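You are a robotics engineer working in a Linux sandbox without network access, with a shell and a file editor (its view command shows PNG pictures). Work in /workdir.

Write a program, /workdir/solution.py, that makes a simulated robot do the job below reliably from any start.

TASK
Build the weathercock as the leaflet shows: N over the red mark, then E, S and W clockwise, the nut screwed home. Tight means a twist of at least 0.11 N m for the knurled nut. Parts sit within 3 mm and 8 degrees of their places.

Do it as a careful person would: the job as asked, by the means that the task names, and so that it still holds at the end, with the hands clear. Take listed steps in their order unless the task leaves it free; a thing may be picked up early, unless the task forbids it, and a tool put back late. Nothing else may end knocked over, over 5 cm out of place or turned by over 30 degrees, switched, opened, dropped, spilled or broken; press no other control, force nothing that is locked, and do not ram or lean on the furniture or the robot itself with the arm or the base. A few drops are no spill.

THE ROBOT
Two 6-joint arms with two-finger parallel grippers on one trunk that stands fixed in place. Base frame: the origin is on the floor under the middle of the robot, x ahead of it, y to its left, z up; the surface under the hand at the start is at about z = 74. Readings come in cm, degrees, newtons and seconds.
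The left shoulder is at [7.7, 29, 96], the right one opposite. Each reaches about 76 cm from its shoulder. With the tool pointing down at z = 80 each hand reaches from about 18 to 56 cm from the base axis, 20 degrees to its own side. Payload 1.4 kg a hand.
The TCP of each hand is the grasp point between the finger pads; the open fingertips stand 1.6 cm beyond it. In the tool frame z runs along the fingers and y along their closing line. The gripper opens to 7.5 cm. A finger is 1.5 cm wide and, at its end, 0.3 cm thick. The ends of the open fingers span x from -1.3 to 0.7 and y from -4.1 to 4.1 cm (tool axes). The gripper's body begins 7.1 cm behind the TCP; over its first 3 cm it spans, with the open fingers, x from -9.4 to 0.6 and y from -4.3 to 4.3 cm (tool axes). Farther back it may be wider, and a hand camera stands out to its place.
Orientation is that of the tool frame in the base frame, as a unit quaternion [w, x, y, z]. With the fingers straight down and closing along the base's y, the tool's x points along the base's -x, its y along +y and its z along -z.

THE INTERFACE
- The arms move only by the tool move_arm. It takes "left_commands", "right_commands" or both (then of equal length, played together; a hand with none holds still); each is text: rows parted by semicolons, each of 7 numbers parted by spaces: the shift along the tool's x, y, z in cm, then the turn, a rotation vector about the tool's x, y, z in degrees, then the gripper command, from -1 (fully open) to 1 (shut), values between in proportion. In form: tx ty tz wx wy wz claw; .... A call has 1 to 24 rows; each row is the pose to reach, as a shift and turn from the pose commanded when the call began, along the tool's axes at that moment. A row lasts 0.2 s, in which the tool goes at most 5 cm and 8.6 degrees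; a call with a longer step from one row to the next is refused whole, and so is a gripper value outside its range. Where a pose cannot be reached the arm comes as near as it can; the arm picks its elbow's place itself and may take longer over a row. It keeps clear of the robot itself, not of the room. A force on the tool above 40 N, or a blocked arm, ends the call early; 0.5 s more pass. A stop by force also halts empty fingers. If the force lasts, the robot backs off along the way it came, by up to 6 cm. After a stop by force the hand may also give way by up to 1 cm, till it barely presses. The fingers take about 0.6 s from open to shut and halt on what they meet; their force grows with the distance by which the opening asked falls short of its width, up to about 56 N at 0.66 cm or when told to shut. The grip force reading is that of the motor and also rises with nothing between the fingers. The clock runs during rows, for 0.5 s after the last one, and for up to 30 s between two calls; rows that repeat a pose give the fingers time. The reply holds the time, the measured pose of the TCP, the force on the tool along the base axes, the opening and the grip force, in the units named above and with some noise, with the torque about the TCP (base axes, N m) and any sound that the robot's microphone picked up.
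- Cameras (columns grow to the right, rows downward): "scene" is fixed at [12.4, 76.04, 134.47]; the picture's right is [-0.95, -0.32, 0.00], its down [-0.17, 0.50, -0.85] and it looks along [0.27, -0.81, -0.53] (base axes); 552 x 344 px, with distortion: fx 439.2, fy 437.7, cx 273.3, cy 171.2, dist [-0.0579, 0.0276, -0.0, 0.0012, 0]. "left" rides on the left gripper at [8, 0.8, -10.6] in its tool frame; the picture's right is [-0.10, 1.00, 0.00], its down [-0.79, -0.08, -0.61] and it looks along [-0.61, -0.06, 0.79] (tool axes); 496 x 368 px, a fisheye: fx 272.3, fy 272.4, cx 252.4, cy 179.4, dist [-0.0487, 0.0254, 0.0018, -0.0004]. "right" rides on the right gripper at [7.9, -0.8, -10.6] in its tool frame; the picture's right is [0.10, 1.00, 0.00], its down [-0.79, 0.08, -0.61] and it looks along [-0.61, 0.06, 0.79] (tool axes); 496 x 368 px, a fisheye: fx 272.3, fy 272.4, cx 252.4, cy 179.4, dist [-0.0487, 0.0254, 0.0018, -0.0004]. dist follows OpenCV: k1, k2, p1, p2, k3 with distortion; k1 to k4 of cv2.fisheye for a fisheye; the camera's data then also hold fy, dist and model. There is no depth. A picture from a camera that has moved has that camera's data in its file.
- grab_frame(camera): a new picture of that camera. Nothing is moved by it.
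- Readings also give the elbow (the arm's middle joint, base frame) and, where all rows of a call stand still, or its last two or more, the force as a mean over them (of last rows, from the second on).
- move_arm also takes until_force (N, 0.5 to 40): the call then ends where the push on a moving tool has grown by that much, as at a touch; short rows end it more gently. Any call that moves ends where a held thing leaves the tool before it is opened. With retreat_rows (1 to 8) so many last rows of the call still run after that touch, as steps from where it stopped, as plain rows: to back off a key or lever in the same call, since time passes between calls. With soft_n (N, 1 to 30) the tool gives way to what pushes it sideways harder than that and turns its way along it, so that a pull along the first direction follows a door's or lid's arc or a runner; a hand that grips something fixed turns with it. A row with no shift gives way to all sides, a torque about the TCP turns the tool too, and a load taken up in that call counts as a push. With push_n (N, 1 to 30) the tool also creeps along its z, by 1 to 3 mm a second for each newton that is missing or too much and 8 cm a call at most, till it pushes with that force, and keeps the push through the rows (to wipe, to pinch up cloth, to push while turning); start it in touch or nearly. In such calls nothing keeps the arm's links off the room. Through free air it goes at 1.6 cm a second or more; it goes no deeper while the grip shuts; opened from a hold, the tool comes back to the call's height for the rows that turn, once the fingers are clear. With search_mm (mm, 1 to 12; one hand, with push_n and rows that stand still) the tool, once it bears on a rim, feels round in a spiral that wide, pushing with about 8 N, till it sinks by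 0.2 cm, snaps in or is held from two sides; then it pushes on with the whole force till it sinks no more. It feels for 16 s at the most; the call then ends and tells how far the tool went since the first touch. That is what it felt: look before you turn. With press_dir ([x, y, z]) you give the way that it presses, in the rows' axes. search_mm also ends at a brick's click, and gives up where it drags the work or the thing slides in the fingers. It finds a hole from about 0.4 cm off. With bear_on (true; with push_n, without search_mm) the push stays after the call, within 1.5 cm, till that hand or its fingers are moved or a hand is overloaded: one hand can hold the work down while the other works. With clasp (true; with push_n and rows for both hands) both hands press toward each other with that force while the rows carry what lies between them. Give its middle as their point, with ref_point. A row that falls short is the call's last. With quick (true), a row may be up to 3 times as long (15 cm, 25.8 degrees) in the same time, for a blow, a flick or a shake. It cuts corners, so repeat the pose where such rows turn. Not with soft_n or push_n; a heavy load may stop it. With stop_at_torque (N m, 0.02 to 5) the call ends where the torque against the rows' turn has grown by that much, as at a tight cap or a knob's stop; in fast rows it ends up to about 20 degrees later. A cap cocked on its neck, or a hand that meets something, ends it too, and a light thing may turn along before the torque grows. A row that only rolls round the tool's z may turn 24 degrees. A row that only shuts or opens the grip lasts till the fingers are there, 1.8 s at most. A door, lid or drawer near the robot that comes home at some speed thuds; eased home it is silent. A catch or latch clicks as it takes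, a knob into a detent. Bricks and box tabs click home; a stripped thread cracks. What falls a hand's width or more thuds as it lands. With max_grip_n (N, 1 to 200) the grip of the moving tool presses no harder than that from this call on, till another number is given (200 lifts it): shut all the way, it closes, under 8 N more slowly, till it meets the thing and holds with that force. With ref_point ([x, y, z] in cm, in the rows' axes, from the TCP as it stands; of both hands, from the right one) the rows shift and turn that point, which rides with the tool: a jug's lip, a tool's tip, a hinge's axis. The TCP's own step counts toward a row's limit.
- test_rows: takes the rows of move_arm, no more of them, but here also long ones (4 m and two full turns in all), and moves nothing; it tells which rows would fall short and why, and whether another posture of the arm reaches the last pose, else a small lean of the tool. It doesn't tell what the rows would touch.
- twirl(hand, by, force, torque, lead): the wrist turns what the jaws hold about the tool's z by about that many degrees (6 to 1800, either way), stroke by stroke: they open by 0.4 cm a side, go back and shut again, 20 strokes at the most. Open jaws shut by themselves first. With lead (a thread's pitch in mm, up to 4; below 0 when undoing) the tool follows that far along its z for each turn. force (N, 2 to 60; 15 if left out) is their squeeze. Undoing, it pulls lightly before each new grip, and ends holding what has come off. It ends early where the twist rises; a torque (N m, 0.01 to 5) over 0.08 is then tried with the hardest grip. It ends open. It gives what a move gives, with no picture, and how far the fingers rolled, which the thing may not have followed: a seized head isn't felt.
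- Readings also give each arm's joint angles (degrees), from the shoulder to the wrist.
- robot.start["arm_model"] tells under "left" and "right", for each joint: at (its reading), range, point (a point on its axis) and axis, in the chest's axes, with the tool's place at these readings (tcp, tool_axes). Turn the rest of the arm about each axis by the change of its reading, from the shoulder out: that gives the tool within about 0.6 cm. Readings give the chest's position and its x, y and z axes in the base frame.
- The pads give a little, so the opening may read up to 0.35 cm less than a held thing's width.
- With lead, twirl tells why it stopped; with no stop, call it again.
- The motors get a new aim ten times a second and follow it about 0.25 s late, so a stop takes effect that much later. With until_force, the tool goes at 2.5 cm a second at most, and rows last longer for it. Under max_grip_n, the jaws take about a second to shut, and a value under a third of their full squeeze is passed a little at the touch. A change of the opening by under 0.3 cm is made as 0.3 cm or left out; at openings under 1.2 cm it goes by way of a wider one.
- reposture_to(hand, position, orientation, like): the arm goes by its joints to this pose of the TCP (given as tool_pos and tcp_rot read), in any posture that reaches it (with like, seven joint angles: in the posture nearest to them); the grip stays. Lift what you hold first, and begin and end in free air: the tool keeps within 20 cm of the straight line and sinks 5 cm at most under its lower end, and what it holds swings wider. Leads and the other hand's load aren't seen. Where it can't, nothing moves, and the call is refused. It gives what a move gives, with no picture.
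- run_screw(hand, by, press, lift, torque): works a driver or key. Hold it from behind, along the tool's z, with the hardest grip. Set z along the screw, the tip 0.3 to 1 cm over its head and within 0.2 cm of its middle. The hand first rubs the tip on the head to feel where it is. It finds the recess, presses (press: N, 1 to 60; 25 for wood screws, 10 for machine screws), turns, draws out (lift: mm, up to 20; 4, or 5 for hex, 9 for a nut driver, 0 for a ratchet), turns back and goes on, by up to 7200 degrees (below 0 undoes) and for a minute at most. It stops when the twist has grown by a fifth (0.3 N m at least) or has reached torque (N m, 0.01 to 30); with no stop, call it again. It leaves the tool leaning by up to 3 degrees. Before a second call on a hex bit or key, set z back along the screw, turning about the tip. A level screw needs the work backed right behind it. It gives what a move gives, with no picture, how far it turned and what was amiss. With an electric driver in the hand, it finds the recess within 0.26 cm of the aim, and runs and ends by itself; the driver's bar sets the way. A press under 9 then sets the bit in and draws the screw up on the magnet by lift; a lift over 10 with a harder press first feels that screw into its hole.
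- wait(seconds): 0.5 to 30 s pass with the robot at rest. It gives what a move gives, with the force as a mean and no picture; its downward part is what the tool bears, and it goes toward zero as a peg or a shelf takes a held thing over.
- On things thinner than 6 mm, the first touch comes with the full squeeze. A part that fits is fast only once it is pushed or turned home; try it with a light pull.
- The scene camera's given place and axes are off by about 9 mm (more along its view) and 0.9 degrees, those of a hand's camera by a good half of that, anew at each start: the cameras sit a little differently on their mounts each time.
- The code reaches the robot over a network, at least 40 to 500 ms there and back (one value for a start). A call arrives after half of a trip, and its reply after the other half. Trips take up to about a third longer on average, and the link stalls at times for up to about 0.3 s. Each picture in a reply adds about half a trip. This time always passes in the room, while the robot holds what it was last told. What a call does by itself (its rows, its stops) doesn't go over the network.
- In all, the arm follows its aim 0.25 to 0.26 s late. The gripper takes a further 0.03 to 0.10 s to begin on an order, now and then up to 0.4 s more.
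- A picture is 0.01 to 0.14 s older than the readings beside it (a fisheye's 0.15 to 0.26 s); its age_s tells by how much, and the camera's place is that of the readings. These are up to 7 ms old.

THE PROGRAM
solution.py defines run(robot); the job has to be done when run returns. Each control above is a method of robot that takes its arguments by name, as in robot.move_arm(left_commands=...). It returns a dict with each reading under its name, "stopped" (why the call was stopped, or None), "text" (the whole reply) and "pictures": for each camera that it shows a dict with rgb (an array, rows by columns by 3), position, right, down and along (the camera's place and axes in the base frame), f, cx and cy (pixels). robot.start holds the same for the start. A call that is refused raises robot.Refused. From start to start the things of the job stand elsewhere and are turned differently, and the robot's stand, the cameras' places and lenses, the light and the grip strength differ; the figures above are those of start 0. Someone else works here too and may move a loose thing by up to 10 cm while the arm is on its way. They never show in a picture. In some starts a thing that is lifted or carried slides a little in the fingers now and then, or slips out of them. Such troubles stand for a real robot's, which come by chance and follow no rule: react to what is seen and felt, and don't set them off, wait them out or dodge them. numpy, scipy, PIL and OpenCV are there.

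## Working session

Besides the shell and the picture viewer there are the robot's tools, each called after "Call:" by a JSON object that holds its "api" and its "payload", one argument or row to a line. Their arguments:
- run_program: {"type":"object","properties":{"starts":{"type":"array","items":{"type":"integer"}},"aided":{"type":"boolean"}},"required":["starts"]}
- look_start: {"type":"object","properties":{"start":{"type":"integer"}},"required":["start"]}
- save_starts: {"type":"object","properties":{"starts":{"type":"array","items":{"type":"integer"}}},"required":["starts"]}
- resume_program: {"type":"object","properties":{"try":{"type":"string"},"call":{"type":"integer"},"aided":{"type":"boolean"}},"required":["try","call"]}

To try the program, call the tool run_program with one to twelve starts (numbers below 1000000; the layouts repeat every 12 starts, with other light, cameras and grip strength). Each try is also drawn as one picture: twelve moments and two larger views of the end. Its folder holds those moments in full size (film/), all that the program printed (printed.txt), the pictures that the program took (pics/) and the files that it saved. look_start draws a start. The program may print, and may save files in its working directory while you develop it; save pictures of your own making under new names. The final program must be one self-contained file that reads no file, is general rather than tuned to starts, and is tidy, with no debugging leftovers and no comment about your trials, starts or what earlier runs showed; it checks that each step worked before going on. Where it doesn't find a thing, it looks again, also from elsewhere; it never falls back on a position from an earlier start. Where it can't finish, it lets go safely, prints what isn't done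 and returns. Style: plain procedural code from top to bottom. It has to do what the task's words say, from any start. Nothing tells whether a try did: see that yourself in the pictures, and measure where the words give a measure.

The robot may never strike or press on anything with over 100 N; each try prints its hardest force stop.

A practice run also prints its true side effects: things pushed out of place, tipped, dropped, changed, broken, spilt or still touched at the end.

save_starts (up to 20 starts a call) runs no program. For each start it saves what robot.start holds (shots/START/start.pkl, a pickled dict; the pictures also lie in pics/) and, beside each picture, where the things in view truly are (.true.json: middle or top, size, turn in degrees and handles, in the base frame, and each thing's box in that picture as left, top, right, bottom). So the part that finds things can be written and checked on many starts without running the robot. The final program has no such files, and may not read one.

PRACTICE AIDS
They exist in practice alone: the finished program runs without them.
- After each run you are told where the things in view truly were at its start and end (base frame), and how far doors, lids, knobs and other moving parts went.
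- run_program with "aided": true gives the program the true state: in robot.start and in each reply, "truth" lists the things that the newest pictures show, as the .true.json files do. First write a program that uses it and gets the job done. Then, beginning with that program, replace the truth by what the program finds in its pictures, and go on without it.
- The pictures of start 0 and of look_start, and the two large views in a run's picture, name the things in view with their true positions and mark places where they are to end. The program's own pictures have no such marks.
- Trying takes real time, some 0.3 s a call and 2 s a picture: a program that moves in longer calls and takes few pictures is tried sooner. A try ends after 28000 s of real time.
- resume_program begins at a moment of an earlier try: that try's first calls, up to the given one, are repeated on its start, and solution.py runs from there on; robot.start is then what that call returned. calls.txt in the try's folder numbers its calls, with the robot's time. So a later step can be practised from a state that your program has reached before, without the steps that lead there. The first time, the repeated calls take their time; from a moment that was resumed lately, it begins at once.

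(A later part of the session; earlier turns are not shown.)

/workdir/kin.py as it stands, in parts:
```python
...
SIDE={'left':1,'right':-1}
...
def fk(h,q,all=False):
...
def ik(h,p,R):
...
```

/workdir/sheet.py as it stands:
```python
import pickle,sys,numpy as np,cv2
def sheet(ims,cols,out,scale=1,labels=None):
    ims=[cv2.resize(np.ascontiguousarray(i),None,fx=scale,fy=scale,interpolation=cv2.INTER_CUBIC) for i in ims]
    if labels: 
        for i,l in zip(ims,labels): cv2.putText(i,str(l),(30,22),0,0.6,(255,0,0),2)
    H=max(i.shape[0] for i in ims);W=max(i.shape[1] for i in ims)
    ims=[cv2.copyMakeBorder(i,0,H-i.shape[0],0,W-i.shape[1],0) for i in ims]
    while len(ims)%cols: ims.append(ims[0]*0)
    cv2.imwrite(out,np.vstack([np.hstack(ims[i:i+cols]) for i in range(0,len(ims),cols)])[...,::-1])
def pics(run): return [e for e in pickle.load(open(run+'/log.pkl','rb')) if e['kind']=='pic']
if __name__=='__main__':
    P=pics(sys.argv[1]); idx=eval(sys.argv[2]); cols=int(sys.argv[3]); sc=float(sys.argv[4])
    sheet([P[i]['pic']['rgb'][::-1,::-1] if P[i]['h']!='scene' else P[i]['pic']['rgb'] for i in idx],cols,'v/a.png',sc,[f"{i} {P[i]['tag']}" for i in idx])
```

```bash
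cd /workdir; python3 - <<'E'
import pickle,numpy as np
from kin import *
np.set_printoptions(precision=2,suppress=True,linewidth=200)
for run in ['005_start0','005_start12']:
  L=pickle.load(open(f'runs/{run}/log.pkl','rb'))
  for h in SIDE:
    M=[e for e in L if e['kind']=='move' and e['h']==h]
    qc=np.array([ik(h,*e['cmd']) for e in M]); qm=np.array([np.array(e['r'][h+'_joint angles'])[[0,1,3,4,5,6]] for e in M])
    d=np.diff(qc,axis=0); err=(qm-qc)[1:]
    print(run,h)
    for j in range(6):
        up=d[:,j]>3; dn=d[:,j]<-3
        print('  j',j,'up %.2f+-%.2f'%(err[up,j].mean(),err[up,j].std()),'down %.2f+-%.2f'%(err[dn,j].mean(),err[dn,j].std()))
    if run=='005_start0' and h=='left':
        for k in range(0,24): print(d[k],err[k],M[k+1]['r'].get(h+'_mean force'))
        for k in range(56,82): print(d[k],err[k],M[k+1]['r'].get(h+'_mean force'))
E
```

```text
005_start0 left
  j 0 up -0.36+-0.16 down 0.19+-0.18
  j 1 up -0.71+-0.30 down 0.64+-0.29
  j 2 up -0.12+-0.48 down 0.61+-0.60
  j 3 up -0.39+-0.36 down 0.11+-0.38
  j 4 up -0.52+-0.14 down 0.45+-0.19
  j 5 up -0.48+-0.24 down 0.57+-0.21
[  4.15   8.22   4.96 -23.46  14.49  12.5 ] [-0.65 -0.35 -0.21 -0.26 -0.69 -0.5 ] [0.77, 0.19, 1.61]
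[-8.84 -1.63 -7.23 10.78  0.64 -8.19] [ 0.19  0.68  0.32  0.16 -0.42  0.49] [-0.94, 0.31, -2.22]
[ -0.86  -9.45  -1.47   1.72   0.57 -14.18] [ 0.25  0.33  1.   -0.26 -0.29  0.67] [0.92, -1.05, -1.03]
[  7.12   8.91   4.81 -14.73  11.71 -14.04] [-0.17 -0.58 -0.21  0.27 -0.4   0.71] [1.04, -0.3, 1.86]
[ 10.55 -10.72  13.72  -0.36 -19.98  -8.79] [-0.02  0.43 -0.33  0.13  0.38  0.8 ] [3.42, -2.26, 0.73]
[  2.83   7.6  -24.73   4.58  19.59  -8.33] [-0.25 -0.96  0.5   0.35 -0.41  0.73] [-3.12, 3.03, -2.13]
[ -9.73   7.52   3.8   16.13  -5.52 -41.49] [ 0.28 -0.68 -0.   -0.67  0.31  0.42] [0.68, -1.0, 1.28]
[10.61  6.8  -9.6  -0.02  7.13 13.12] [-0.42 -0.18  0.   -0.05 -0.62 -0.5 ] [-1.83, 2.32, -0.73]
[ 21.04  -1.11 -10.33   2.6   -3.06  23.86] [-0.36  1.13 -0.17 -0.45  0.55 -0.46] [-0.9, 2.16, -2.36]
[  0.41   0.14 -10.72   8.45 -16.54  18.64] [-0.27  0.4   0.95 -0.7   0.49 -0.3 ] [-0.5, 2.15, -2.66]
[-7.55  2.32 10.5  11.95 31.56  5.86] [ 0.28 -0.62 -0.45 -0.15 -0.67 -0.36] [0.15, -0.65, 1.18]
[-7.11 -1.26 -1.09  1.96 -0.48  4.87] [-0.01  0.44  0.73 -0.41  0.01 -1.03] [0.27, -0.47, -1.86]
[-5.26 -2.07 -5.01  1.02 -4.69 21.09] [ 0.25  0.91  0.44 -0.03  0.4  -0.12] [-0.85, 0.38, -2.16]
[-18.48   6.19  -5.32   5.85  -5.43  -1.67] [ 0.12 -0.68  0.86 -0.57  0.33  0.25] [-4.66, 1.9, -2.41]
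[  2.95  -7.47  10.18  -8.46 -13.91   2.16] [-0.13  0.49  0.38 -0.32  0.25 -0.1 ] [4.76, -2.11, 2.35]
[ -3.38   4.86 -13.63   7.89   3.19 -18.9 ] [ 0.45 -1.07  1.61 -0.81 -0.34  0.89] [-4.78, 1.36, -3.14]
[-20.01  13.92  -1.21 -11.56 -14.53 -10.76] [ 0.16 -1.19  1.23 -0.05  0.19  0.46] [-5.5, 0.03, -1.71]
[ 13.65   0.16   7.1  -24.03  10.2   -0.86] [-0.39 -1.05  1.12 -0.02 -0.41  0.41] [-0.25, 0.11, 0.55]
[-15.76  -4.95   3.04  11.04   1.2  -22.2 ] [ 0.27  0.1   0.78 -0.56 -0.3   0.51] [1.73, -0.06, -0.43]
[ 10.48  -3.37  12.42 -19.1    9.12 -13.73] [-0.31  0.77 -0.24  0.34 -0.62  0.44] [5.63, -0.74, 0.7]
[  8.09  10.06 -11.04  -0.92   0.62  33.31] [-0.41 -0.99  1.1  -0.04 -0.35 -0.67] [-5.17, 2.44, -0.79]
[-10.84  -1.85  -1.45  20.5    9.27 -21.05] [-0.07  0.86 -0.15 -0.34 -0.72  0.08] [-0.3, -0.11, -1.34]
[  8.18   7.71  -1.67  -4.64  -3.1  -47.46] [-0.15 -0.85  0.53 -0.21  0.28  0.54] [-4.27, 1.42, 0.07]
[ 12.08  -6.11   4.3    7.6   23.66 -14.15] [-0.13  1.17  0.22 -0.11 -0.78  1.09] [1.68, -0.69, -0.97]
[ 28.35  -1.27   1.62 -14.51  26.36 -75.05] [-0.5   0.57 -0.35  0.38 -0.4   0.4 ] [2.55, -0.83, 1.21]
[-5.  0.  0.  0.  0. -0.] [-0.    0.47 -0.25  0.38 -0.3   0.2 ] [2.89, -2.06, 1.0]
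[-5.  0.  0.  0.  0.  0.] [ 0.1   0.47 -0.15  0.28 -0.2   0.2 ] [3.49, -1.31, 0.98]
[ 5.  0.  0.  0.  0. -0.] [-0.6   0.47 -0.15  0.18 -0.1   0.1 ] [1.23, -0.08, 0.83]
[-0.  5.  0. -0.  0. -0.] [-0.6  -0.43  0.25 -0.52 -0.2   0.  ] [-0.24, 0.37, 1.01]
[ 0. -5. -0.  0.  0.  0.] [-0.5   0.77  0.25 -0.52 -0.1  -0.  ] [3.68, -1.21, 0.96]
[ 0. -5. -0.  0.  0. -0.] [-0.6   0.17  0.25 -0.42 -0.1  -0.1 ] [3.23, -1.25, 1.97]
[ 0.  5.  0. -0.  0.  0.] [-0.5  -0.53  0.35 -0.52 -0.2  -0.1 ] [-2.13, 1.69, -0.68]
[-0. -0.  5. -0.  0. -0.] [-0.2  -0.33 -0.85  0.18 -0.2   0.  ] [0.89, 0.24, 1.29]
[ 0.  0. -5.  0.  0.  0.] [-0.2  -0.33  0.65  0.08 -0.2  -0.  ] [-2.01, 1.47, -1.56]
[ 0. -0. -5.  0.  0.  0.] [-0.1  -0.23  0.65 -0.02 -0.1  -0.  ] [-2.97, 1.79, -2.13]
[-0.  0.  5. -0.  0. -0.] [ 0.1  -0.33  0.15 -0.02  0.1   0.1 ] [2.76, -0.03, 1.58]
[-0. -0.  0.  5.  0. -0.] [-0.   -0.33  0.25 -0.42  0.    0.1 ] [1.45, -0.31, 0.36]
[ 0.  0. -0. -5.  0.  0.] [ 0.1  -0.33  0.15  0.68  0.    0.2 ] [-0.09, 0.63, -0.07]
[ 0. -0. -0. -5.  0. -0.] [-0.1  -0.33  0.25  0.38  0.1   0.1 ] [1.1, -0.22, 0.71]
[0. 0. 0. 5. 0. 0.] [-0.2  -0.33  0.35 -0.82  0.   -0.  ] [0.67, -0.7, 0.41]
[0. 0. 0. 0. 5. 0.] [-0.2  -0.33  0.35 -0.72 -0.5  -0.  ] [0.39, 0.18, 0.24]
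[ 0.  0.  0.  0. -5. -0.] [-0.2  -0.33  0.35 -0.52  0.2  -0.  ] [-0.52, 0.1, -0.19]
[ 0.  0.  0.  0. -5.  0.] [-0.   -0.33  0.35 -0.52  0.5  -0.  ] [-0.65, 0.14, -0.69]
[ 0.  0.  0.  0.  5. -0.] [-0.2  -0.23  0.35 -0.22 -0.5  -0.1 ] [-0.53, -0.12, -0.21]
[0. 0. 0. 0. 0. 5.] [-0.1  -0.23  0.35 -0.22 -0.3  -0.4 ] [-1.75, 1.22, -1.35]
[ 0.  0.  0.  0.  0. -5.] [-0.1  -0.33  0.35 -0.12 -0.3   0.5 ] [0.1, -0.39, 0.07]
[ 0.  0.  0.  0.  0. -5.] [-0.   -0.23  0.35 -0.12 -0.3   0.5 ] [0.0, -0.22, 0.6]
[0. 0. 0. 0. 0. 5.] [-0.   -0.23  0.35 -0.12 -0.2  -0.5 ] [-1.98, 1.14, -0.96]
[0. 0. 0. 0. 0. 0.] [-0.   -0.23  0.25 -0.12 -0.2  -0.4 ] [-1.47, 0.76, -0.53]
[0. 0. 0. 0. 0. 0.] [-0.   -0.23  0.25 -0.12 -0.2  -0.4 ] [-1.57, 0.68, -0.66]
005_start0 right
  j 0 up -0.28+-0.18 down 0.25+-0.27
  j 1 up -0.68+-0.35 down 0.75+-0.30
  j 2 up -0.54+-0.49 down 0.46+-0.58
  j 3 up -0.31+-0.48 down 0.40+-0.78
  j 4 up -0.61+-0.18 down 0.31+-0.14
  j 5 up -0.40+-0.42 down 0.25+-0.68
005_start12 left
  j 0 up -0.25+-0.09 down 0.22+-0.13
  j 1 up -0.68+-0.24 down 0.69+-0.19
  j 2 up -0.22+-0.33 down 0.66+-0.47
  j 3 up -0.56+-0.27 down 0.11+-0.31
  j 4 up -0.53+-0.15 down 0.48+-0.14
  j 5 up -0.39+-0.21 down 0.46+-0.12
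005_start12 right
  j 0 up -0.22+-0.15 down 0.29+-0.10
  j 1 up -0.78+-0.27 down 0.82+-0.20
  j 2 up -0.34+-0.30 down 0.76+-0.53
  j 3 up -0.37+-0.43 down 0.27+-0.38
  j 4 up -0.48+-0.16 down 0.47+-0.18
  j 5 up -0.45+-0.27 down 0.41+-0.20
```

```bash
cd /workdir; cat > sfm.py <<'E'
import numpy as np, cv2, pickle, sys
from kin import *
from sheet import pics, sheet
from scipy.optimize import least_squares
from scipy.sparse import lil_matrix
np.set_printoptions(precision=2,suppress=True,linewidth=200)
FX,FY,CX,CY=272.3,272.4,252.4,179.4; K=[-0.0487,0.0254,0.0018,-0.0004]
def proj(X):
    r=np.hypot(X[...,0],X[...,1])+1e-12; t=np.arctan2(r,X[...,2]); t2=t*t
    d=t*(1+t2*(K[0]+t2*(K[1]+t2*(K[2]+t2*K[3]))))/r
    return np.stack([CX+FX*d*X[...,0],CY+FY*d*X[...,1]],-1)
def rays(uv):
    x=(uv[...,0]-CX)/FX;y=(uv[...,1]-CY)/FY; d=np.hypot(x,y)+1e-12; t=d.copy()
    for _ in range(8):
        t2=t*t; t=d/(1+t2*(K[0]+t2*(K[1]+t2*(K[2]+t2*K[3]))))
    return np.stack([np.sin(t)*x/d,np.sin(t)*y/d,np.cos(t)],-1)
def campose(p): return np.array(p['position']),Rot.from_matrix(np.array([p['right'],p['down'],p['along']]).T).as_matrix()
def gmask(P):
    st=np.array([e['pic']['rgb'].max(2) for e in P if e['tag']!='grip'])
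    m=(np.percentile(st,60,axis=0)<85).astype(np.uint8)
    m=cv2.morphologyEx(m,cv2.MORPH_CLOSE,np.ones((15,15),np.uint8)); m[330:,100:400]=1
    return cv2.dilate(m,np.ones((7,7),np.uint8))==0
def ortho(im,mask,c,R,res=0.125,x0=10,y0=-75,nx=760,ny=1200):
    X,Y=np.meshgrid(x0+res*np.arange(nx),y0+res*np.arange(ny),indexing='ij')
    W=np.stack([X,Y,X*0+74],-1)-c; uv=proj(W@R).astype(np.float32)
    o=cv2.remap(im,uv[...,0],uv[...,1],cv2.INTER_CUBIC); m=cv2.remap(mask.astype(np.uint8),uv[...,0],uv[...,1],cv2.INTER_NEAREST)>0
    d=np.linalg.norm(W,axis=-1); m&=(d<62)&(-W[...,2]/d>0.35)
    return o,m,uv
if __name__=='__main__':
    P=pics(sys.argv[1]); out=[]
    for h in SIDE:
        Q=[e for e in P if e['h']==h]; mk=gmask(Q)
        for i in [0,5,20]:
            o,m,_=ortho(Q[i]['pic']['rgb'],mk,*campose(Q[i]['pic'])); out.append((o*m[...,None])[::-1,::-1])
    sheet(out,3,'v/a.png',0.5)
E
python3 sfm.py runs/005_start0
```

```text
(no output)
```

View /workdir/v/a.png

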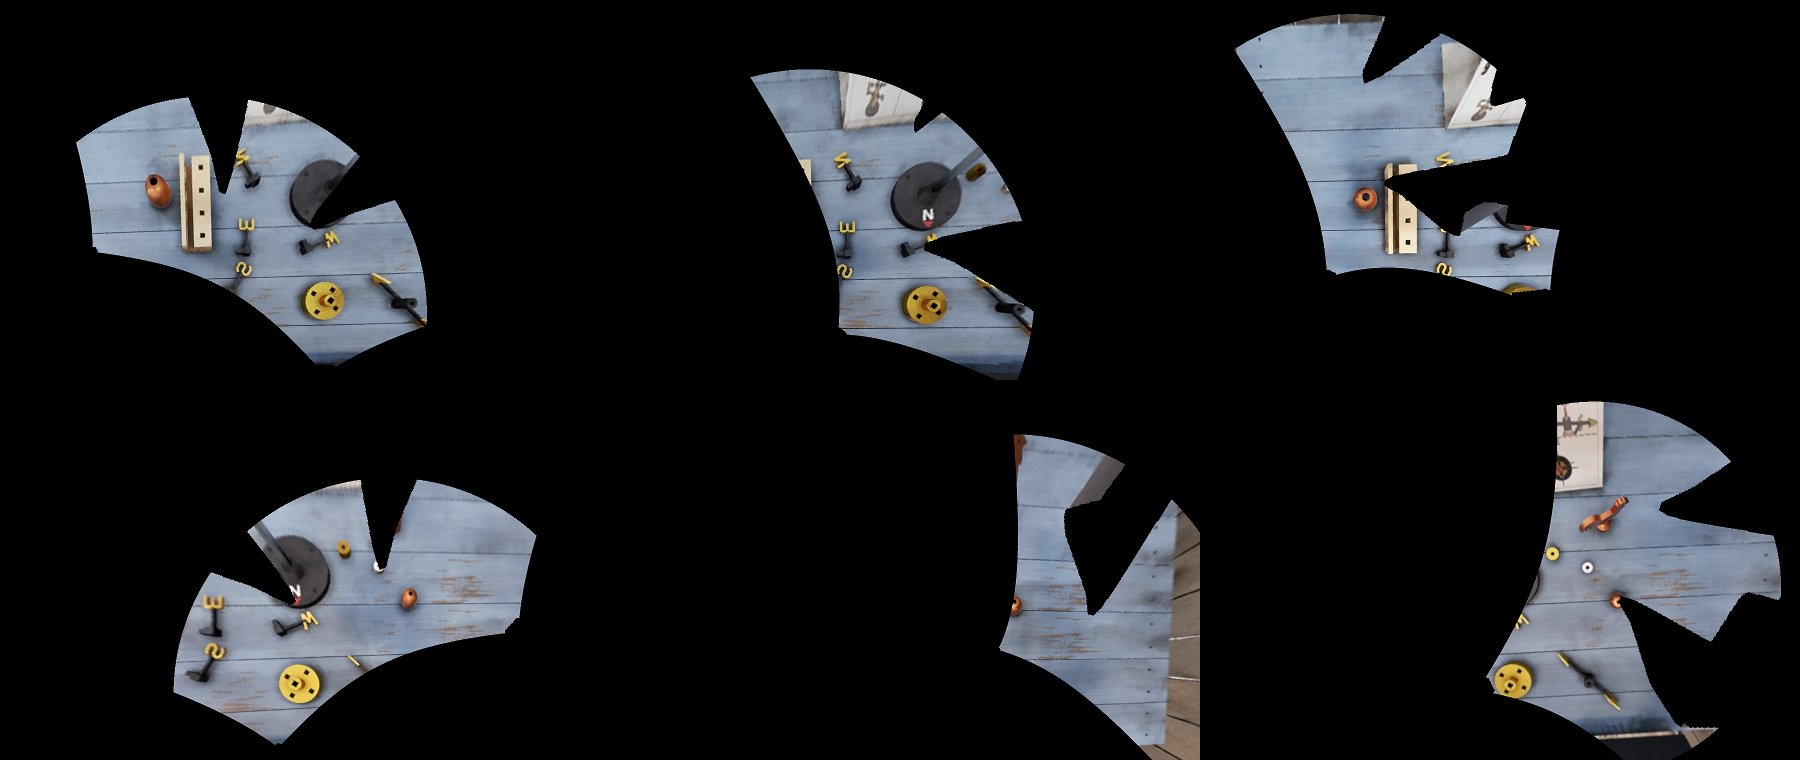

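```bash
cd /workdir; cat > sfm2.py <<'E'
from sfm import *
import scipy.sparse as sp, scipy.sparse.linalg as sla
def tracks(P,poses,masks,search=22,nn=12):
    O=[]
    for e,(c,R) in zip(P,poses):
        o,m,uv=ortho(e['pic']['rgb'],masks[e['h']],c,R)
        f=np.log(o.astype(np.float32)+12); g=np.clip(128+110*(f-cv2.GaussianBlur(f,(0,0),6)),0,255).astype(np.uint8)
        O.append((g,cv2.erode(m.astype(np.uint8),np.ones((21,21),np.uint8))))
    obs=[];pts=[];H=10
    small=np.array([o[1][::8,::8].ravel() for o in O]).astype(np.float32); ov=small@small.T
    C=np.array([p[0] for p in poses])
    def back(i,x,y):
        W=np.array([10+.125*y,-75+.125*x,74]); return proj((W-poses[i][0])@poses[i][1]),W
    for i,(g,m) in enumerate(O):
        cs=cv2.goodFeaturesToTrack(np.ascontiguousarray(cv2.GaussianBlur(g[...,0],(0,0),1)),60,0.01,14,mask=m,blockSize=9)
        if cs is None: continue
        sc=ov[i]/(np.linalg.norm(C-C[i],axis=1)+12); sc[i]=0
        nb=np.argsort(-sc)[:nn*3]; nb=np.r_[nb[:nn//2],np.random.default_rng(i).choice(nb[nn//2:],nn,replace=False)]
        for x,y in cs[:,0].astype(int):
            if min(x,y)<H+search+1 or x>=1200-H-search-1 or y>=760-H-search-1: continue
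            T=g[y-H:y+H+1,x-H:x+H+1]; tr=[]
            for j in nb:
                if not O[j][1][y,x]: continue
                r=cv2.matchTemplate(O[j][0][y-H-search:y+H+search+1,x-H-search:x+H+search+1],T,cv2.TM_CCOEFF_NORMED)
                _,mx,_,(a,b)=cv2.minMaxLoc(r)
                if mx<0.8 or min(a,b)<1 or max(a,b)>=2*search or not O[j][1][y+b-search,x+a-search]: continue
                r2=r.copy(); r2[max(0,b-3):b+4,max(0,a-3):a+4]=-1
                if r2.max()>mx-0.08: continue
                dx=.5*(r[b,a-1]-r[b,a+1])/(r[b,a-1]-2*mx+r[b,a+1]); dy=.5*(r[b-1,a]-r[b+1,a])/(r[b-1,a]-2*mx+r[b+1,a])
                tr.append((j,len(pts),*back(j,x+a-search+dx,y+b-search+dy)[0]))
            if len(tr)>=2:
                uv,W=back(i,x,y); obs+=tr+[(i,len(pts),*uv)]; pts.append(W)
    return np.array(obs),np.array(pts)
def ba(poses,prior,obs,pts,it=14):
    C=np.array([p[0] for p in poses]);R=np.array([p[1] for p in poses]);pts=pts.copy()
    C0=np.array([p[0] for p in prior]);R0=np.array([p[1] for p in prior])
    ci=obs[:,0].astype(int);pi=obs[:,1].astype(int);n=len(C);m=len(pts);N=len(obs)
    for k in range(it):
        Xc=np.einsum('ni,nij->nj',pts[pi]-C[ci],R[ci]); u=proj(Xc); r=u-obs[:,2:]
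        J=np.stack([(proj(Xc+1e-4*np.eye(3)[a])-u)/1e-4 for a in range(3)],-1)
        Jp=np.einsum('nab,ncb->nac',J,R[ci]); Jr=np.cross(Jp,(pts[pi]-C[ci])[:,None,:])
        s=max(0.4,6*0.6**k); w=1/np.sqrt(1+(r**2).sum(1)/s**2)/0.3
        V=np.concatenate([-Jp,Jr,Jp],-1)*w[:,None,None]
        cols=np.concatenate([ci[:,None]*6+np.arange(6),6*n+pi[:,None]*3+np.arange(3)],1)
        A=sp.csr_matrix((V.ravel(),(np.repeat(np.arange(2*N),9),np.repeat(cols,2,0).ravel())),shape=(2*N,6*n+3*m))
        dz=pts[:,2]-74
        wz=1/1.5**2+ (1/0.1**2/(1+(dz/0.1)**2)**2 if k>3 else 0)*np.ones(m)
        pw=np.r_[np.tile([1/1.**2]*3+[1/.06**2]*3,n),np.c_[np.full((m,2),1e-4),wz].ravel()]
        pr=np.r_[np.c_[C-C0,Rot.from_matrix(R@R0.transpose(0,2,1)).as_rotvec()].ravel(),np.c_[np.zeros((m,2)),dz].ravel()]
        Hh=(A.T@A+sp.diags(pw)).tocsr(); b=-(A.T@(r*w[:,None]).ravel()+pw*pr)
        Hcc=Hh[:6*n,:6*n].toarray();Hcp=Hh[:6*n,6*n:];Hpp=Hh[6*n:,6*n:].tobsr((3,3))
        Hi=sp.bsr_matrix((np.linalg.inv(Hpp.data),Hpp.indices,Hpp.indptr)).tocsr()
        Y=Hcp@Hi; Sx=Hcc-(Y@Hcp.T).toarray(); dc=np.linalg.solve(Sx,b[:6*n]-Y@b[6*n:]); dp=Hi@(b[6*n:]-Hcp.T@dc)
        dc=dc.reshape(n,6); C+=dc[:,:3]; R=Rot.from_rotvec(dc[:,3:]).as_matrix()@R; pts+=dp.reshape(m,3)
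    e=np.linalg.norm(r,axis=1)
    print('obs',N,'median err',np.median(e),'inl',(e<1).mean(),'z hist',np.histogram(pts[:,2],np.arange(73,78,.25))[0])
    return list(zip(C,R)),pts,np.bincount(ci,e<1,n)
if __name__=='__main__':
    run=sys.argv[1]; P=[e for e in pics(run) if e['tag']!='grip' and e['h']!='scene']
    masks={h:gmask([e for e in P if e['h']==h]) for h in SIDE}
    prior=[campose(e['pic']) for e in P]; poses=prior
    for search in (26,10,6):
        obs,pts=tracks(P,poses,masks,search); poses,pts,cnt=ba(poses,prior,obs,pts)
    print(cnt)
    pickle.dump((poses,cnt,obs,pts),open(run+'/sfm.pkl','wb'))
E
time python3 sfm2.py runs/005_start0; time python3 sfm2.py runs/005_start12
```

```text
obs 37335 median err 0.1364401106341475 inl 0.9607071112896746 z hist [230 384 432 737 549  96 114 202 217 134 152  96  58  28  35  19  21  55  13]
obs 44015 median err 0.12448637637777288 inl 0.9678973077359991 z hist [367 257 235 494 566 124 201 182 135 249 130  48  76  27  47  80  23  36  45]
obs 39572 median err 0.11912614023311145 inl 0.971570807641767 z hist [359 285 236 523 596 138 227 172 103 250 146  63  47  48  54  61  23  34  30]
[662. 309. 547. 551. 504. 418. 302. 284. 313. 126.  65. 544. 473. 491. 474. 768. 728. 262. 179. 170. 124.  93. 105.  34.  46.  79.  58. 201.  92. 272. 320. 157. 262. 154. 243. 291. 123. 278. 207.
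 177.  24.  33.  83. 134.  23. 263. 271. 157. 157. 133. 294. 275.  52. 301. 321. 507. 774. 510. 638. 870. 613. 947. 713. 791. 876. 921. 806. 909. 432. 163. 299. 276.  77.  63. 153. 225. 137.   4.
  24. 109. 238. 262. 159. 136. 136. 182. 146. 132. 102.  20.  97. 182. 163. 137. 199. 121. 178. 117. 115. 201.  70. 149. 212. 198. 199. 187.  64.  64.  46.  97. 336. 192. 382. 360. 329. 303. 160.
  16.  65.  27.  24.  55.  61.  85. 529. 361. 337. 393. 339. 634. 447. 453. 667. 616. 500. 623.]
obs 41467 median err 0.1292769807255382 inl 0.9603540164468132 z hist [348 484 331 631 563 145 195 269 200 100 116  78  62  44  19  26  46  16  23]
obs 48104 median err 0.1195930377802385 inl 0.9661150839846998 z hist [436 331 303 496 450 224 188 201 197 266 142  45  67  32  55  43  54  23  39]
obs 44191 median err 0.11578355873019334 inl 0.9694734221900387 z hist [450 407 303 559 509 190 254 222 208 209 137  70  86  59  37  49  36  22  20]
[ 759.  416.  543.  681.  492.  565.  386.  392.  342.  165.   75.  653.  781.  546.  590.  749.  645.  356.  205.  172.  132.  124.  119.   38.   45.   89.   57.  256.  116.  270.  374.  151.  318.
  215.  351.  301.  154.  282.  247.  188.   24.   29.   91.  138.   27.  270.  266.  175.  107.  211.  335.  353.   85.  416.  293.  526.  668.  757.  715.  890.  725.  782.  950. 1040. 1010.  825.
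  767.  965.  276.  160.  309.  253.  174.   72.  172.  273.  159.    3.   42.   99.  327.  306.  185.  164.  175.  270.  197.  152.  126.   25.  107.  199.  170.  241.  234.  147.  138.  191.  203.
  159.   85.  184.  259.  222.  193.  235.   65.  100.   48.  118.  366.  261.  428.  402.  317.  277.   87.   32.   79.   44.   27.   66.   82.   90.  324.  315.  424.  271.  410.  538.  625.  635.
  766.  513.  760.  706.]
real	3m58.071s
user	3m56.750s
sys	0m3.178s

real	3m58.131s
user	3m56.707s
sys	0m3.420s
```

```bash
cd /workdir; cat > fitk.py <<'E'
from sfm import *
def camnom(h):
    s=SIDE[h]; R=np.array([[-.098*s,.995,0],[0,0,0],[-.609,-.06*s,.791]]); R[1]=np.cross(R[2],R[0])
    return np.array([7.94,.78*s,-10.6]),Rot.from_matrix(R.T).as_matrix()
def load(run):
    P=[e for e in pics(run) if e['tag']!='grip' and e['h']!='scene']; poses,cnt,obs,pts=pickle.load(open(run+'/sfm.pkl','rb'))
    D=[]
    for e,(c,R),n in zip(P,poses,cnt):
        h=e['h']; c0,R0=campose(e['pic']); t,M=camnom(h); Rt=R0@M.T; q=ik(h,c0-Rt@t,Rt)
        D.append(dict(h=h,q=q,c=c,R=R,n=n,tag=e['tag'],qc=ik(h,*e['cmd'][h][:2]),c0=c0,R0=R0))
    return D,pts
if __name__=='__main__':
  for run in sys.argv[1:]:
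    D,pts=load(run)
    for h in SIDE:
        print(run,h)
        t,M=camnom(h)
        for d in D:
            if d['h']==h and d['n']>150:
                Rt=d['R']@M.T; R0=d['R0']@M.T
                q=ik(h,d['c']-Rt@t,Rt)
                print('%8s'%d['tag'],d['q'].round(0),'dq',q-d['q'],'dtcp',d['c']-Rt@t-d['c0']+R0@t,'rot(tool)',Rot.from_matrix(R0.T@Rt).as_rotvec(degrees=True))
        break
E
python3 fitk.py runs/005_start0
```

```text
runs/005_start0 left
    home [ 22.   7. 101.  57.  90.   0.] dq [ 0.69  3.08 -1.27  3.78 -0.95 -0.16] dtcp [-1.23 -0.2  -1.06] rot(tool) [1.08 5.6  0.77]
    walk [ 25.  15. 106.  33. 104.  12.] dq [ 0.12  2.32 -1.02  4.59 -1.17 -0.22] dtcp [-1.56  0.3  -1.45] rot(tool) [0.01 5.84 1.66]
    walk [ 17.  14.  99.  44. 105.   5.] dq [ 0.51  2.67 -1.06  4.49 -0.71 -0.28] dtcp [-1.51 -0.06 -1.46] rot(tool) [0.41 5.85 2.24]
    walk [ 16.   4.  98.  46. 105.  -9.] dq [ 0.68  3.35 -2.35  5.17 -0.39 -0.15] dtcp [-0.93 -0.29 -1.42] rot(tool) [1.65 5.62 2.33]
    walk [ 23.  12. 102.  32. 117. -23.] dq [ 0.47  3.06 -2.27  5.66 -0.66  0.28] dtcp [-1.02 -0.12 -1.63] rot(tool) [3.03 4.79 2.96]
    walk [ 34.   3. 116.  31.  98. -32.] dq [ 0.99  3.17 -2.36  4.85 -0.93  0.82] dtcp [-1.18 -0.33 -1.3 ] rot(tool) [4.06 3.96 0.75]
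    walk [ 36.   9.  92.  36. 116. -40.] dq [ 0.27  4.23 -4.11  6.22 -1.17  0.66] dtcp [-0.26 -0.46 -1.84] rot(tool) [4.64 3.44 2.29]
    walk [ 27.  17.  95.  51. 112. -82.] dq [ 1.61  3.53 -1.83  4.79 -1.15  0.87] dtcp [-1.25 -0.93 -1.99] rot(tool) [ 5.66 -0.73  2.92]
    walk [ 37.  24.  85.  52. 118. -70.] dq [ 0.83  4.07 -2.98  5.38 -1.82  0.64] dtcp [-0.96 -0.58 -2.12] rot(tool) [ 5.77 -0.03  3.  ]
    walk [ 52.  25.  74.  74. 130. -21.] dq [ 0.13  4.45 -4.5   5.18 -2.95 -0.59] dtcp [-0.43 -0.53 -1.23] rot(tool) [4.2  2.57 3.88]
    walk [ 44.  25.  75.  76. 130. -17.] dq [ 0.22  4.41 -3.85  5.   -2.57 -0.57] dtcp [-0.46 -0.46 -1.31] rot(tool) [3.72 3.23 4.23]
    walk [ 39.  23.  69.  78. 126.   5.] dq [-0.13  4.4  -4.    5.23 -2.33 -0.83] dtcp [-0.46 -0.18 -1.21] rot(tool) [1.96 4.86 3.92]
    walk [ 21.  28.  64.  83. 120.   3.] dq [ 0.22  4.03 -2.89  4.97 -1.21 -0.59] dtcp [-0.72 -0.16 -1.18] rot(tool) [0.93 5.26 3.8 ]
    walk [ 23.  21.  74.  75. 106.   5.] dq [ 0.01  3.68 -2.08  4.36 -1.19 -0.6 ] dtcp [-0.88  0.05 -1.29] rot(tool) [0.7  5.82 2.21]
    walk [ 21.  25.  62.  82. 109. -13.] dq [ 0.47  4.44 -3.31  4.9  -1.06 -0.35] dtcp [-0.58 -0.38 -1.42] rot(tool) [2.34 5.18 2.68]
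    walk [  0.  39.  60.  71.  95. -24.] dq [ 0.62  2.8  -0.3   3.48  0.36 -0.46] dtcp [-1.41 -0.32 -1.8 ] rot(tool) [2.16 5.5  1.6 ]
    walk [ 14.  39.  67.  47. 104. -25.] dq [ 0.38  3.23 -1.36  4.45 -0.31 -0.35] dtcp [-1.41 -0.06 -2.43] rot(tool) [2.96 5.29 2.24]
    walk [ -2.  35.  70.  58. 106. -47.] dq [ 0.77  2.73 -0.08  3.5   0.39 -0.41] dtcp [-1.33 -0.52 -2.14] rot(tool) [4.04 4.03 2.81]
    walk [ 18.  27.  70.  64. 118. -60.] dq [ 1.18  4.35 -2.73  5.16 -0.5   0.32] dtcp [-0.63 -0.86 -2.17] rot(tool) [5.14 2.07 3.84]
    walk [ 35.  14.  98.  68.  75. -22.] dq [ 1.18  3.28 -1.39  2.72 -1.74  0.02] dtcp [-1.15 -0.52 -0.73] rot(tool) [ 3.34  3.78 -0.14]
    walk [24. 19. 85. 78. 57. 20.] dq [ 0.7   2.58  0.54  1.5  -1.16 -0.44] dtcp [-0.87 -0.28 -1.15] rot(tool) [-0.39  4.38 -1.51]
    walk [ 27.  33.  73.  69.  70. -56.] dq [ 1.29  3.06 -1.06  2.86 -1.05  0.7 ] dtcp [-1.51 -0.63 -1.5 ] rot(tool) [ 4.75  1.91 -1.21]
    walk [ 20.  35.  55.  74.  70. -42.] dq [ 1.2   3.7  -1.97  3.36 -0.36  0.37] dtcp [-1.02 -0.75 -1.96] rot(tool) [ 3.94  3.43 -1.04]
    walk [  6.  39.  72.  79.  61. -52.] dq [ 1.46  1.62  1.94  0.62 -0.3   0.6 ] dtcp [-1.59 -0.84 -1.39] rot(tool) [ 3.38  2.72 -1.41]
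    walk [ -5.  39.  63.  76.  59. -36.] dq [1.05 1.88 1.38 1.64 0.86 0.11] dtcp [-1.36 -0.63 -1.75] rot(tool) [ 2.06  4.36 -1.71]
    walk [-13.  36.  78.  72.  54. -13.] dq [ 0.65  1.39  2.31  0.87  1.16 -0.12] dtcp [-1.53 -0.45 -1.59] rot(tool) [-0.27  4.27 -2.01]
    walk [-2. 39. 72. 73. 60. 65.] dq [-0.14  0.3   4.66  0.26  0.34 -0.82] dtcp [-2.1   0.13 -1.92] rot(tool) [-4.17  1.63 -1.88]
    walk [-5. 40. 65. 59. 48. 24.] dq [ 0.63  1.81  1.96  1.66  1.05 -0.58] dtcp [-1.36 -0.35 -2.49] rot(tool) [-2.62  3.76 -2.54]
    walk [-22.  42.  76.  67.  58.  48.] dq [-0.31  0.25  4.25  0.62  1.6  -1.32] dtcp [-2.33 -0.29 -1.81] rot(tool) [-4.18  1.71 -1.56]
    walk [ 36.  38.  61.  39.  77. 102.] dq [-0.68  1.66  2.57  1.12 -2.19 -0.12] dtcp [-0.73  0.67 -3.53] rot(tool) [-5.34  0.63 -1.67]
    walk [34. 28. 70. 43. 83. 94.] dq [-0.68  2.06  1.26  2.21 -2.48 -0.47] dtcp [-0.85  0.51 -3.05] rot(tool) [-5.53  1.74 -0.84]
    walk [ 41.  18.  95.  26.  66. 111.] dq [-0.12  1.58  1.65  1.24 -1.77  0.43] dtcp [-0.88  0.38 -2.47] rot(tool) [-4.36  0.1  -2.41]
    walk [ 44.  16.  95.  30.  64. 108.] dq [-0.58  1.71  1.43  1.25 -2.48  0.39] dtcp [-0.62  0.49 -2.21] rot(tool) [-4.16  0.9  -2.81]
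    walk [25.  0. 98. 64. 75. 93.] dq [-0.02  1.61  0.89  2.87 -1.38 -0.82] dtcp [-1.32  0.22 -1.51] rot(tool) [-5.23  1.15 -0.64]
    walk [ 31.   3. 101.  59. 102.  60.] dq [-0.65  2.18 -0.8   4.11 -2.01 -1.02] dtcp [-1.3   0.57 -1.03] rot(tool) [-3.83  4.37  1.45]
    walk [ 24.  -7. 108.  59.  72.  94.] dq [ 0.26  1.4   0.98  2.8  -1.16 -0.49] dtcp [-1.4   0.15 -1.4 ] rot(tool) [-5.04  0.89 -0.96]
    walk [ 1.  5. 96. 54. 71. 96.] dq [ 0.75  0.8   2.06  2.58  0.65 -0.63] dtcp [-1.65 -0.31 -2.21] rot(tool) [-5.31 -0.88 -0.48]
    walk [ -1.   8. 100.  70.  64.  76.] dq [ 0.42  0.63  2.27  2.26  0.28 -0.57] dtcp [-1.82 -0.18 -1.25] rot(tool) [-4.74  0.95 -1.28]
 hyst0+1 [ 22.   7. 101.  57.  90.   0.] dq [ 0.67  3.13 -1.27  3.78 -0.91 -0.2 ] dtcp [-1.21 -0.17 -1.09] rot(tool) [1.04 5.65 0.77]
 hyst0-1 [ 21.   7. 101.  57.  90.  -0.] dq [ 0.35  3.04 -1.26  3.83 -0.89 -0.21] dtcp [-1.17 -0.02 -1.05] rot(tool) [0.98 5.61 0.49]
 hyst1+1 [ 21.   8. 101.  57.  90.  -0.] dq [ 0.34  3.1  -1.24  3.78 -0.9  -0.22] dtcp [-1.17 -0.01 -1.09] rot(tool) [0.99 5.64 0.49]
 hyst1-1 [ 21.   6. 101.  57.  90.  -0.] dq [ 0.31  3.02 -1.32  3.87 -0.83 -0.24] dtcp [-1.13  0.02 -1.04] rot(tool) [0.92 5.57 0.48]
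 hyst2+1 [ 22.   7. 102.  57.  90.  -0.] dq [ 0.36  3.09 -1.35  3.85 -0.89 -0.26] dtcp [-1.14 -0.01 -1.02] rot(tool) [0.98 5.6  0.54]
 hyst2-1 [ 22.   7. 101.  57.  90.   0.] dq [ 0.35  3.14 -1.4   3.88 -0.88 -0.24] dtcp [-1.11 -0.02 -1.05] rot(tool) [0.96 5.62 0.54]
 hyst3+1 [ 22.   7. 101.  58.  90.   0.] dq [ 0.37  3.1  -1.35  3.89 -0.9  -0.25] dtcp [-1.15 -0.02 -1.02] rot(tool) [0.98 5.64 0.57]
 hyst3-1 [ 22.   7. 101.  56.  90.  -0.] dq [ 0.6   3.08 -1.36  3.84 -0.86 -0.27] dtcp [-1.17 -0.14 -1.07] rot(tool) [1.02 5.57 0.8 ]
 hyst4+1 [ 22.   7. 101.  57.  90.  -0.] dq [ 0.61  3.06 -1.35  3.85 -0.8  -0.24] dtcp [-1.17 -0.13 -1.04] rot(tool) [0.95 5.56 0.81]
 hyst4-1 [ 21.   7. 101.  57.  89.  -0.] dq [ 0.65  3.11 -1.43  3.89 -0.95 -0.18] dtcp [-1.18 -0.19 -1.02] rot(tool) [1.11 5.59 0.71]
 hyst5+1 [ 22.   7. 101.  57.  90.   0.] dq [ 0.48  3.1  -1.32  3.81 -0.99 -0.24] dtcp [-1.16 -0.11 -1.06] rot(tool) [1.06 5.6  0.62]
 hyst5-1 [ 22.   7. 101.  57.  90.  -1.] dq [ 0.46  3.06 -1.33  3.85 -0.91 -0.27] dtcp [-1.16 -0.07 -1.03] rot(tool) [1.07 5.57 0.65]
```

```bash
cd /workdir; cat > fitk2.py <<'E'
from fitk import *
def levers(h,q):
    s=SIDE[h]; (p1,p2,p3,p4,p),(A,B,C,D,E,R)=fk(h,q,True)
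    ax=[np.array([0,0,-s]),A[:,1],A[:,1],A[:,1],-s*D[:,0],-s*R[:,2]]; org=[p1,p1,p2,p3,p4,p4]
    # mass, position, first joint beyond
    ms=[(1.4,(p1+p2)/2,1),(1.0,(p2+p3)/2,2),(.45,(p3+p4)/2,3),(.4,p4,4),(.7,p4+R@[0.5,0,7],5)]
    return np.array([sum(m*9.81*.01*np.dot(np.cross(x-org[j],[0,0,-1]),ax[j]) for m,x,k in ms if k>=j) for j in range(6)])
def model(x,d,opt):
    h=d['h']; y=x[7:].reshape(2,-1)[0 if h=='left' else 1]
    t,M=camnom(h); tau=d['tau']
    q=d['q']+y[:6]
    if 'c' in opt: q=q+y[12:18]*tau
    if 'b' in opt: q=q+y[18:24]*np.tanh(tau/[.1,.3,.3,.05,.05,.02])
    if 'g' in opt: q=q+y[24:30]*(d['q']-[10,20,80,50,90,0])/100
    if 'f' in opt: q=q+y[30:36]*(d['q']-d['qc'])
    p,R=fk(h,q)
    c=p+R@(t+y[6:9]); Rc=R@Rot.from_rotvec(y[9:12],degrees=True).as_matrix()@M
    G=Rot.from_rotvec(x[3:6],degrees=True).as_matrix(); o=np.array([45,0,74])
    return o+x[:3]+(1+x[6]/100)*G@(c-o),G@Rc
def res(x,D,opt):
    r=[]
    for d in D:
        c,R=model(x,d,opt); r.append(np.r_[c-d['c'],Rot.from_matrix(R@d['R'].T).as_rotvec(degrees=True)])
    return np.array(r)
if __name__=='__main__':
  for run in sys.argv[2:]:
    D,pts=load(run); D=[d for d in D if d['n']>100 and d['tag'][:4]!='hyst']
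    for d in D: d['tau']=levers(d['h'],d['q'])
    for opt in sys.argv[1].split(','):
        f=lambda x: np.r_[(res(x,D,opt)/[.05,.05,.05,.1,.1,.1]).ravel(),x/2]
        x=least_squares(f,np.zeros(7+72),loss='soft_l1',max_nfev=12).x
        r=res(x,D,opt); print(run,opt,'rms',r.std(0).round(3),'mad',(1.48*np.median(abs(r),0)).round(3),'gauge',x[:7])
        for y in x[7:].reshape(2,-1): print('   off',y[:6],'cam',y[6:12],'\n      c',y[12:18],'b',y[18:24],'g',y[24:30],'f',y[30:36])
E
time python3 fitk2.py o,c,cb,cbg,cbgf runs/005_start0 runs/005_start12
```

```text
runs/005_start0 o rms [0.15 0.13 0.09 0.19 0.25 0.17] mad [0.16 0.15 0.09 0.18 0.2  0.21] gauge [-1.95  0.79 -0.25  0.28  3.82  1.67 -1.35]
   off [ 1.27  0.7   1.1   0.28 -0.04 -0.8 ] cam [-0.5   0.47  0.25  0.01  0.1   0.68] 
      c [ 0.  0.  0. -0. -0. -0.] b [ 0. -0. -0. -0. -0.  0.] g [-0.  0.  0. -0. -0. -0.] f [ 0.  0.  0. -0. -0. -0.]
   off [-0.71  1.24  1.15  2.91  2.74  1.54] cam [-0.17  0.35 -0.02  0.26 -0.33  1.47] 
      c [0. 0. 0. 0. 0. 0.] b [0. 0. 0. 0. 0. 0.] g [0. 0. 0. 0. 0. 0.] f [0. 0. 0. 0. 0. 0.]
runs/005_start0 c rms [0.21 0.18 0.17 0.19 0.18 0.17] mad [0.2  0.17 0.2  0.23 0.16 0.19] gauge [-1.95  0.83  0.13  0.18  3.87  2.03 -1.67]
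   off [ 1.6   0.22  0.18 -0.23  0.02 -0.84] cam [-0.58  0.64  0.47 -0.12  0.23  0.69] 
      c [ 0.    0.04  0.24  0.29  0.75 -0.01] b [-0. -0.  0.  0.  0.  0.] g [-0.  0. -0. -0.  0.  0.] f [-0. -0. -0. -0. -0.  0.]
   off [-0.75  0.75  0.2   2.05  2.73  1.71] cam [-0.3   0.34  0.07  0.09 -0.23  1.65] 
      c [ 0.   -0.05  0.49  0.56  0.61  0.01] b [0. 0. 0. 0. 0. 0.] g [0. 0. 0. 0. 0. 0.] f [0. 0. 0. 0. 0. 0.]
runs/005_start0 cb rms [0.14 0.15 0.11 0.2  0.15 0.17] mad [0.17 0.17 0.14 0.23 0.1  0.16] gauge [-1.67  0.72  0.27  0.15  3.39  1.63 -1.49]
   off [ 1.31  0.11  0.14 -0.29 -0.04 -0.73] cam [-0.46  0.47  0.36 -0.13  0.26  0.62] 
      c [ 0.    0.06  0.26  0.05  0.39 -0.  ] b [ 0.    0.11  0.14  0.24  0.14 -0.08] g [ 0.  0.  0.  0. -0.  0.] f [ 0.  0.  0. -0. -0.  0.]
   off [-0.7   0.48  0.22  1.95  2.6   1.53] cam [-0.15  0.29  0.07  0.23 -0.23  1.47] 
      c [0.   0.06 0.29 0.41 0.29 0.01] b [0.   0.48 0.22 0.09 0.28 0.18] g [0. 0. 0. 0. 0. 0.] f [0. 0. 0. 0. 0. 0.]
runs/005_start0 cbg rms [0.14 0.14 0.11 0.19 0.15 0.18] mad [0.17 0.17 0.13 0.2  0.11 0.19] gauge [-1.7   0.67  0.29  0.14  3.35  1.53 -1.47]
   off [ 1.2   0.08  0.13 -0.25 -0.04 -0.72] cam [-0.47  0.47  0.39 -0.11  0.27  0.62] 
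      c [-0.    0.06  0.26  0.05  0.34  0.  ] b [ 0.    0.08  0.13  0.25  0.05 -0.01] g [ 0.28 -0.05  0.02  0.04 -0.43  0.11] f [-0. -0. -0. -0.  0. -0.]
   off [-0.66  0.53  0.19  1.85  2.63  1.53] cam [-0.18  0.26 -0.01  0.25 -0.25  1.47] 
      c [0.   0.09 0.24 0.42 0.21 0.  ] b [0.   0.53 0.19 0.12 0.24 0.04] g [-0.76 -0.21  0.01  0.39 -0.25  0.03] f [0. 0. 0. 0. 0. 0.]
runs/005_start0 cbgf rms [0.17 0.15 0.16 0.42 0.32 0.23] mad [0.14 0.16 0.18 0.37 0.27 0.16] gauge [-0.96  0.18  0.79 -0.4   2.31  1.29 -1.09]
   off [ 1.08  0.14  0.17 -0.08 -0.08 -0.65] cam [-0.45  0.45  0.28 -0.19  0.29  0.54] 
      c [0.   0.08 0.37 0.04 0.21 0.  ] b [ 0.    0.14  0.17  0.3   0.18 -0.  ] g [ 0.28 -0.06 -0.1   0.02 -0.26  0.09] f [ 0.57  0.03 -0.03 -0.06 -0.01 -0.01]
   off [-0.27  0.24  0.15  1.16  1.91  1.57] cam [-0.21  0.26  0.04  0.68 -0.41  1.51] 
      c [ 0.    0.14  0.53  0.42  0.17 -0.  ] b [ 0.    0.24  0.15  0.37  0.45 -0.1 ] g [-0.55 -0.09  0.01  0.17 -0.19  0.22] f [0.48 0.22 0.13 0.01 0.1  0.36]
runs/005_start12 o rms [0.15 0.12 0.09 0.14 0.23 0.16] mad [0.15 0.12 0.1  0.15 0.21 0.18] gauge [-1.35  0.91 -0.31  0.41  3.17  1.3  -1.55]
   off [ 1.32  0.63  0.7   0.55 -0.1  -0.36] cam [ 0.07  0.1   0.2  -0.09 -0.48  0.34] 
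      c [-0.  0.  0. -0.  0.  0.] b [-0. -0.  0.  0. -0.  0.] g [ 0.  0. -0.  0.  0.  0.] f [ 0.  0. -0. -0. -0.  0.]
   off [-0.77  0.89  0.94  3.27  3.    1.22] cam [ 0.24 -0.14  0.28 -0.15 -0.32  1.25] 
      c [0. 0. 0. 0. 0. 0.] b [0. 0. 0. 0. 0. 0.] g [0. 0. 0. 0. 0. 0.] f [0. 0. 0. 0. 0. 0.]
runs/005_start12 c rms [0.17 0.15 0.12 0.19 0.14 0.17] mad [0.17 0.16 0.12 0.19 0.18 0.22] gauge [-1.14  0.62  0.26  0.09  2.88  1.23 -1.41]
   off [ 1.14 -0.02  0.08 -0.02 -0.1  -0.42] cam [ 0.05  0.05  0.38 -0.33 -0.48  0.41] 
      c [ 0.    0.06  0.26  0.49  0.6  -0.02] b [-0.  0.  0.  0. -0. -0.] g [-0.  0. -0.  0. -0. -0.] f [-0.  0.  0. -0. -0.  0.]
   off [-0.58  0.56  0.21  1.5   2.7   1.31] cam [ 0.29 -0.22  0.17 -0.1  -0.31  1.36] 
      c [ 0.    0.06  0.45  0.37  0.32 -0.  ] b [0. 0. 0. 0. 0. 0.] g [0. 0. 0. 0. 0. 0.] f [0. 0. 0. 0. 0. 0.]
runs/005_start12 cb rms [0.16 0.15 0.11 0.17 0.19 0.17] mad [0.18 0.16 0.1  0.18 0.33 0.18] gauge [-0.97  0.53  0.4  -0.01  2.57  1.16 -1.43]
   off [ 1.18  0.12  0.11  0.    0.02 -0.36] cam [ 0.05  0.07  0.33 -0.23 -0.39  0.35] 
      c [0.   0.05 0.26 0.09 0.38 0.  ] b [-0.    0.12  0.11  0.21  0.13 -0.02] g [ 0. -0.  0.  0. -0. -0.] f [ 0. -0.  0. -0.  0.  0.]
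   off [-0.48  0.47  0.19  1.42  2.63  1.31] cam [ 0.32 -0.26  0.29 -0.14 -0.29  1.37] 
      c [-0.    0.04  0.4   0.23  0.15  0.  ] b [0.   0.47 0.19 0.13 0.24 0.17] g [0. 0. 0. 0. 0. 0.] f [0. 0. 0. 0. 0. 0.]
runs/005_start12 cbg rms [0.15 0.13 0.09 0.11 0.13 0.17] mad [0.15 0.14 0.1  0.08 0.09 0.17] gauge [-1.3   0.74  0.11  0.27  3.01  1.14 -1.61]
   off [ 1.15  0.03  0.09 -0.06 -0.06 -0.34] cam [ 0.06  0.08  0.33 -0.16 -0.37  0.33] 
      c [0.   0.05 0.21 0.15 0.42 0.  ] b [ 0.    0.03  0.09  0.21 -0.05  0.01] g [ 0.26 -0.06 -0.02  0.13 -0.5   0.11] f [ 0.  0. -0.  0. -0.  0.]
   off [-0.7   0.63  0.23  2.07  2.95  1.2 ] cam [ 0.29 -0.18  0.22 -0.08 -0.24  1.24] 
      c [-0.    0.01  0.18  0.34  0.19  0.  ] b [-0.    0.63  0.23  0.24  0.09  0.03] g [-0.62 -0.28  0.08  0.44 -0.19  0.02] f [0. 0. 0. 0. 0. 0.]
runs/005_start12 cbgf rms [0.08 0.09 0.08 0.11 0.14 0.08] mad [0.06 0.09 0.08 0.09 0.11 0.08] gauge [-1.33  0.82 -0.64  0.38  2.91  1.2  -1.53]
   off [ 1.11 -0.55  0.01  1.31 -0.23 -0.35] cam [ 0.02  0.07  0.27 -0.2  -0.34  0.33] 
      c [ 0.    0.19 -0.05  0.61  0.68 -0.  ] b [ 0.   -0.55  0.01  0.14  0.02 -0.02] g [ 0.23 -0.92  1.09  0.94 -0.04  0.13] f [ 0.59  0.08  0.06  0.06  0.1  -0.01]
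   off [-0.6   0.3  -0.18  4.25  3.11  1.26] cam [ 0.23 -0.11  0.35 -0.13 -0.26  1.29] 
      c [-0.    0.08 -0.05  0.67  0.16 -0.08] b [ 0.    0.3  -0.18  0.14  0.02  0.05] g [-0.12 -0.46  0.61  0.7  -0.6   0.14] f [ 0.55  0.07 -0.01  0.11  0.05  0.1 ]
real	2m11.209s
user	2m20.555s
sys	0m0.178s
```

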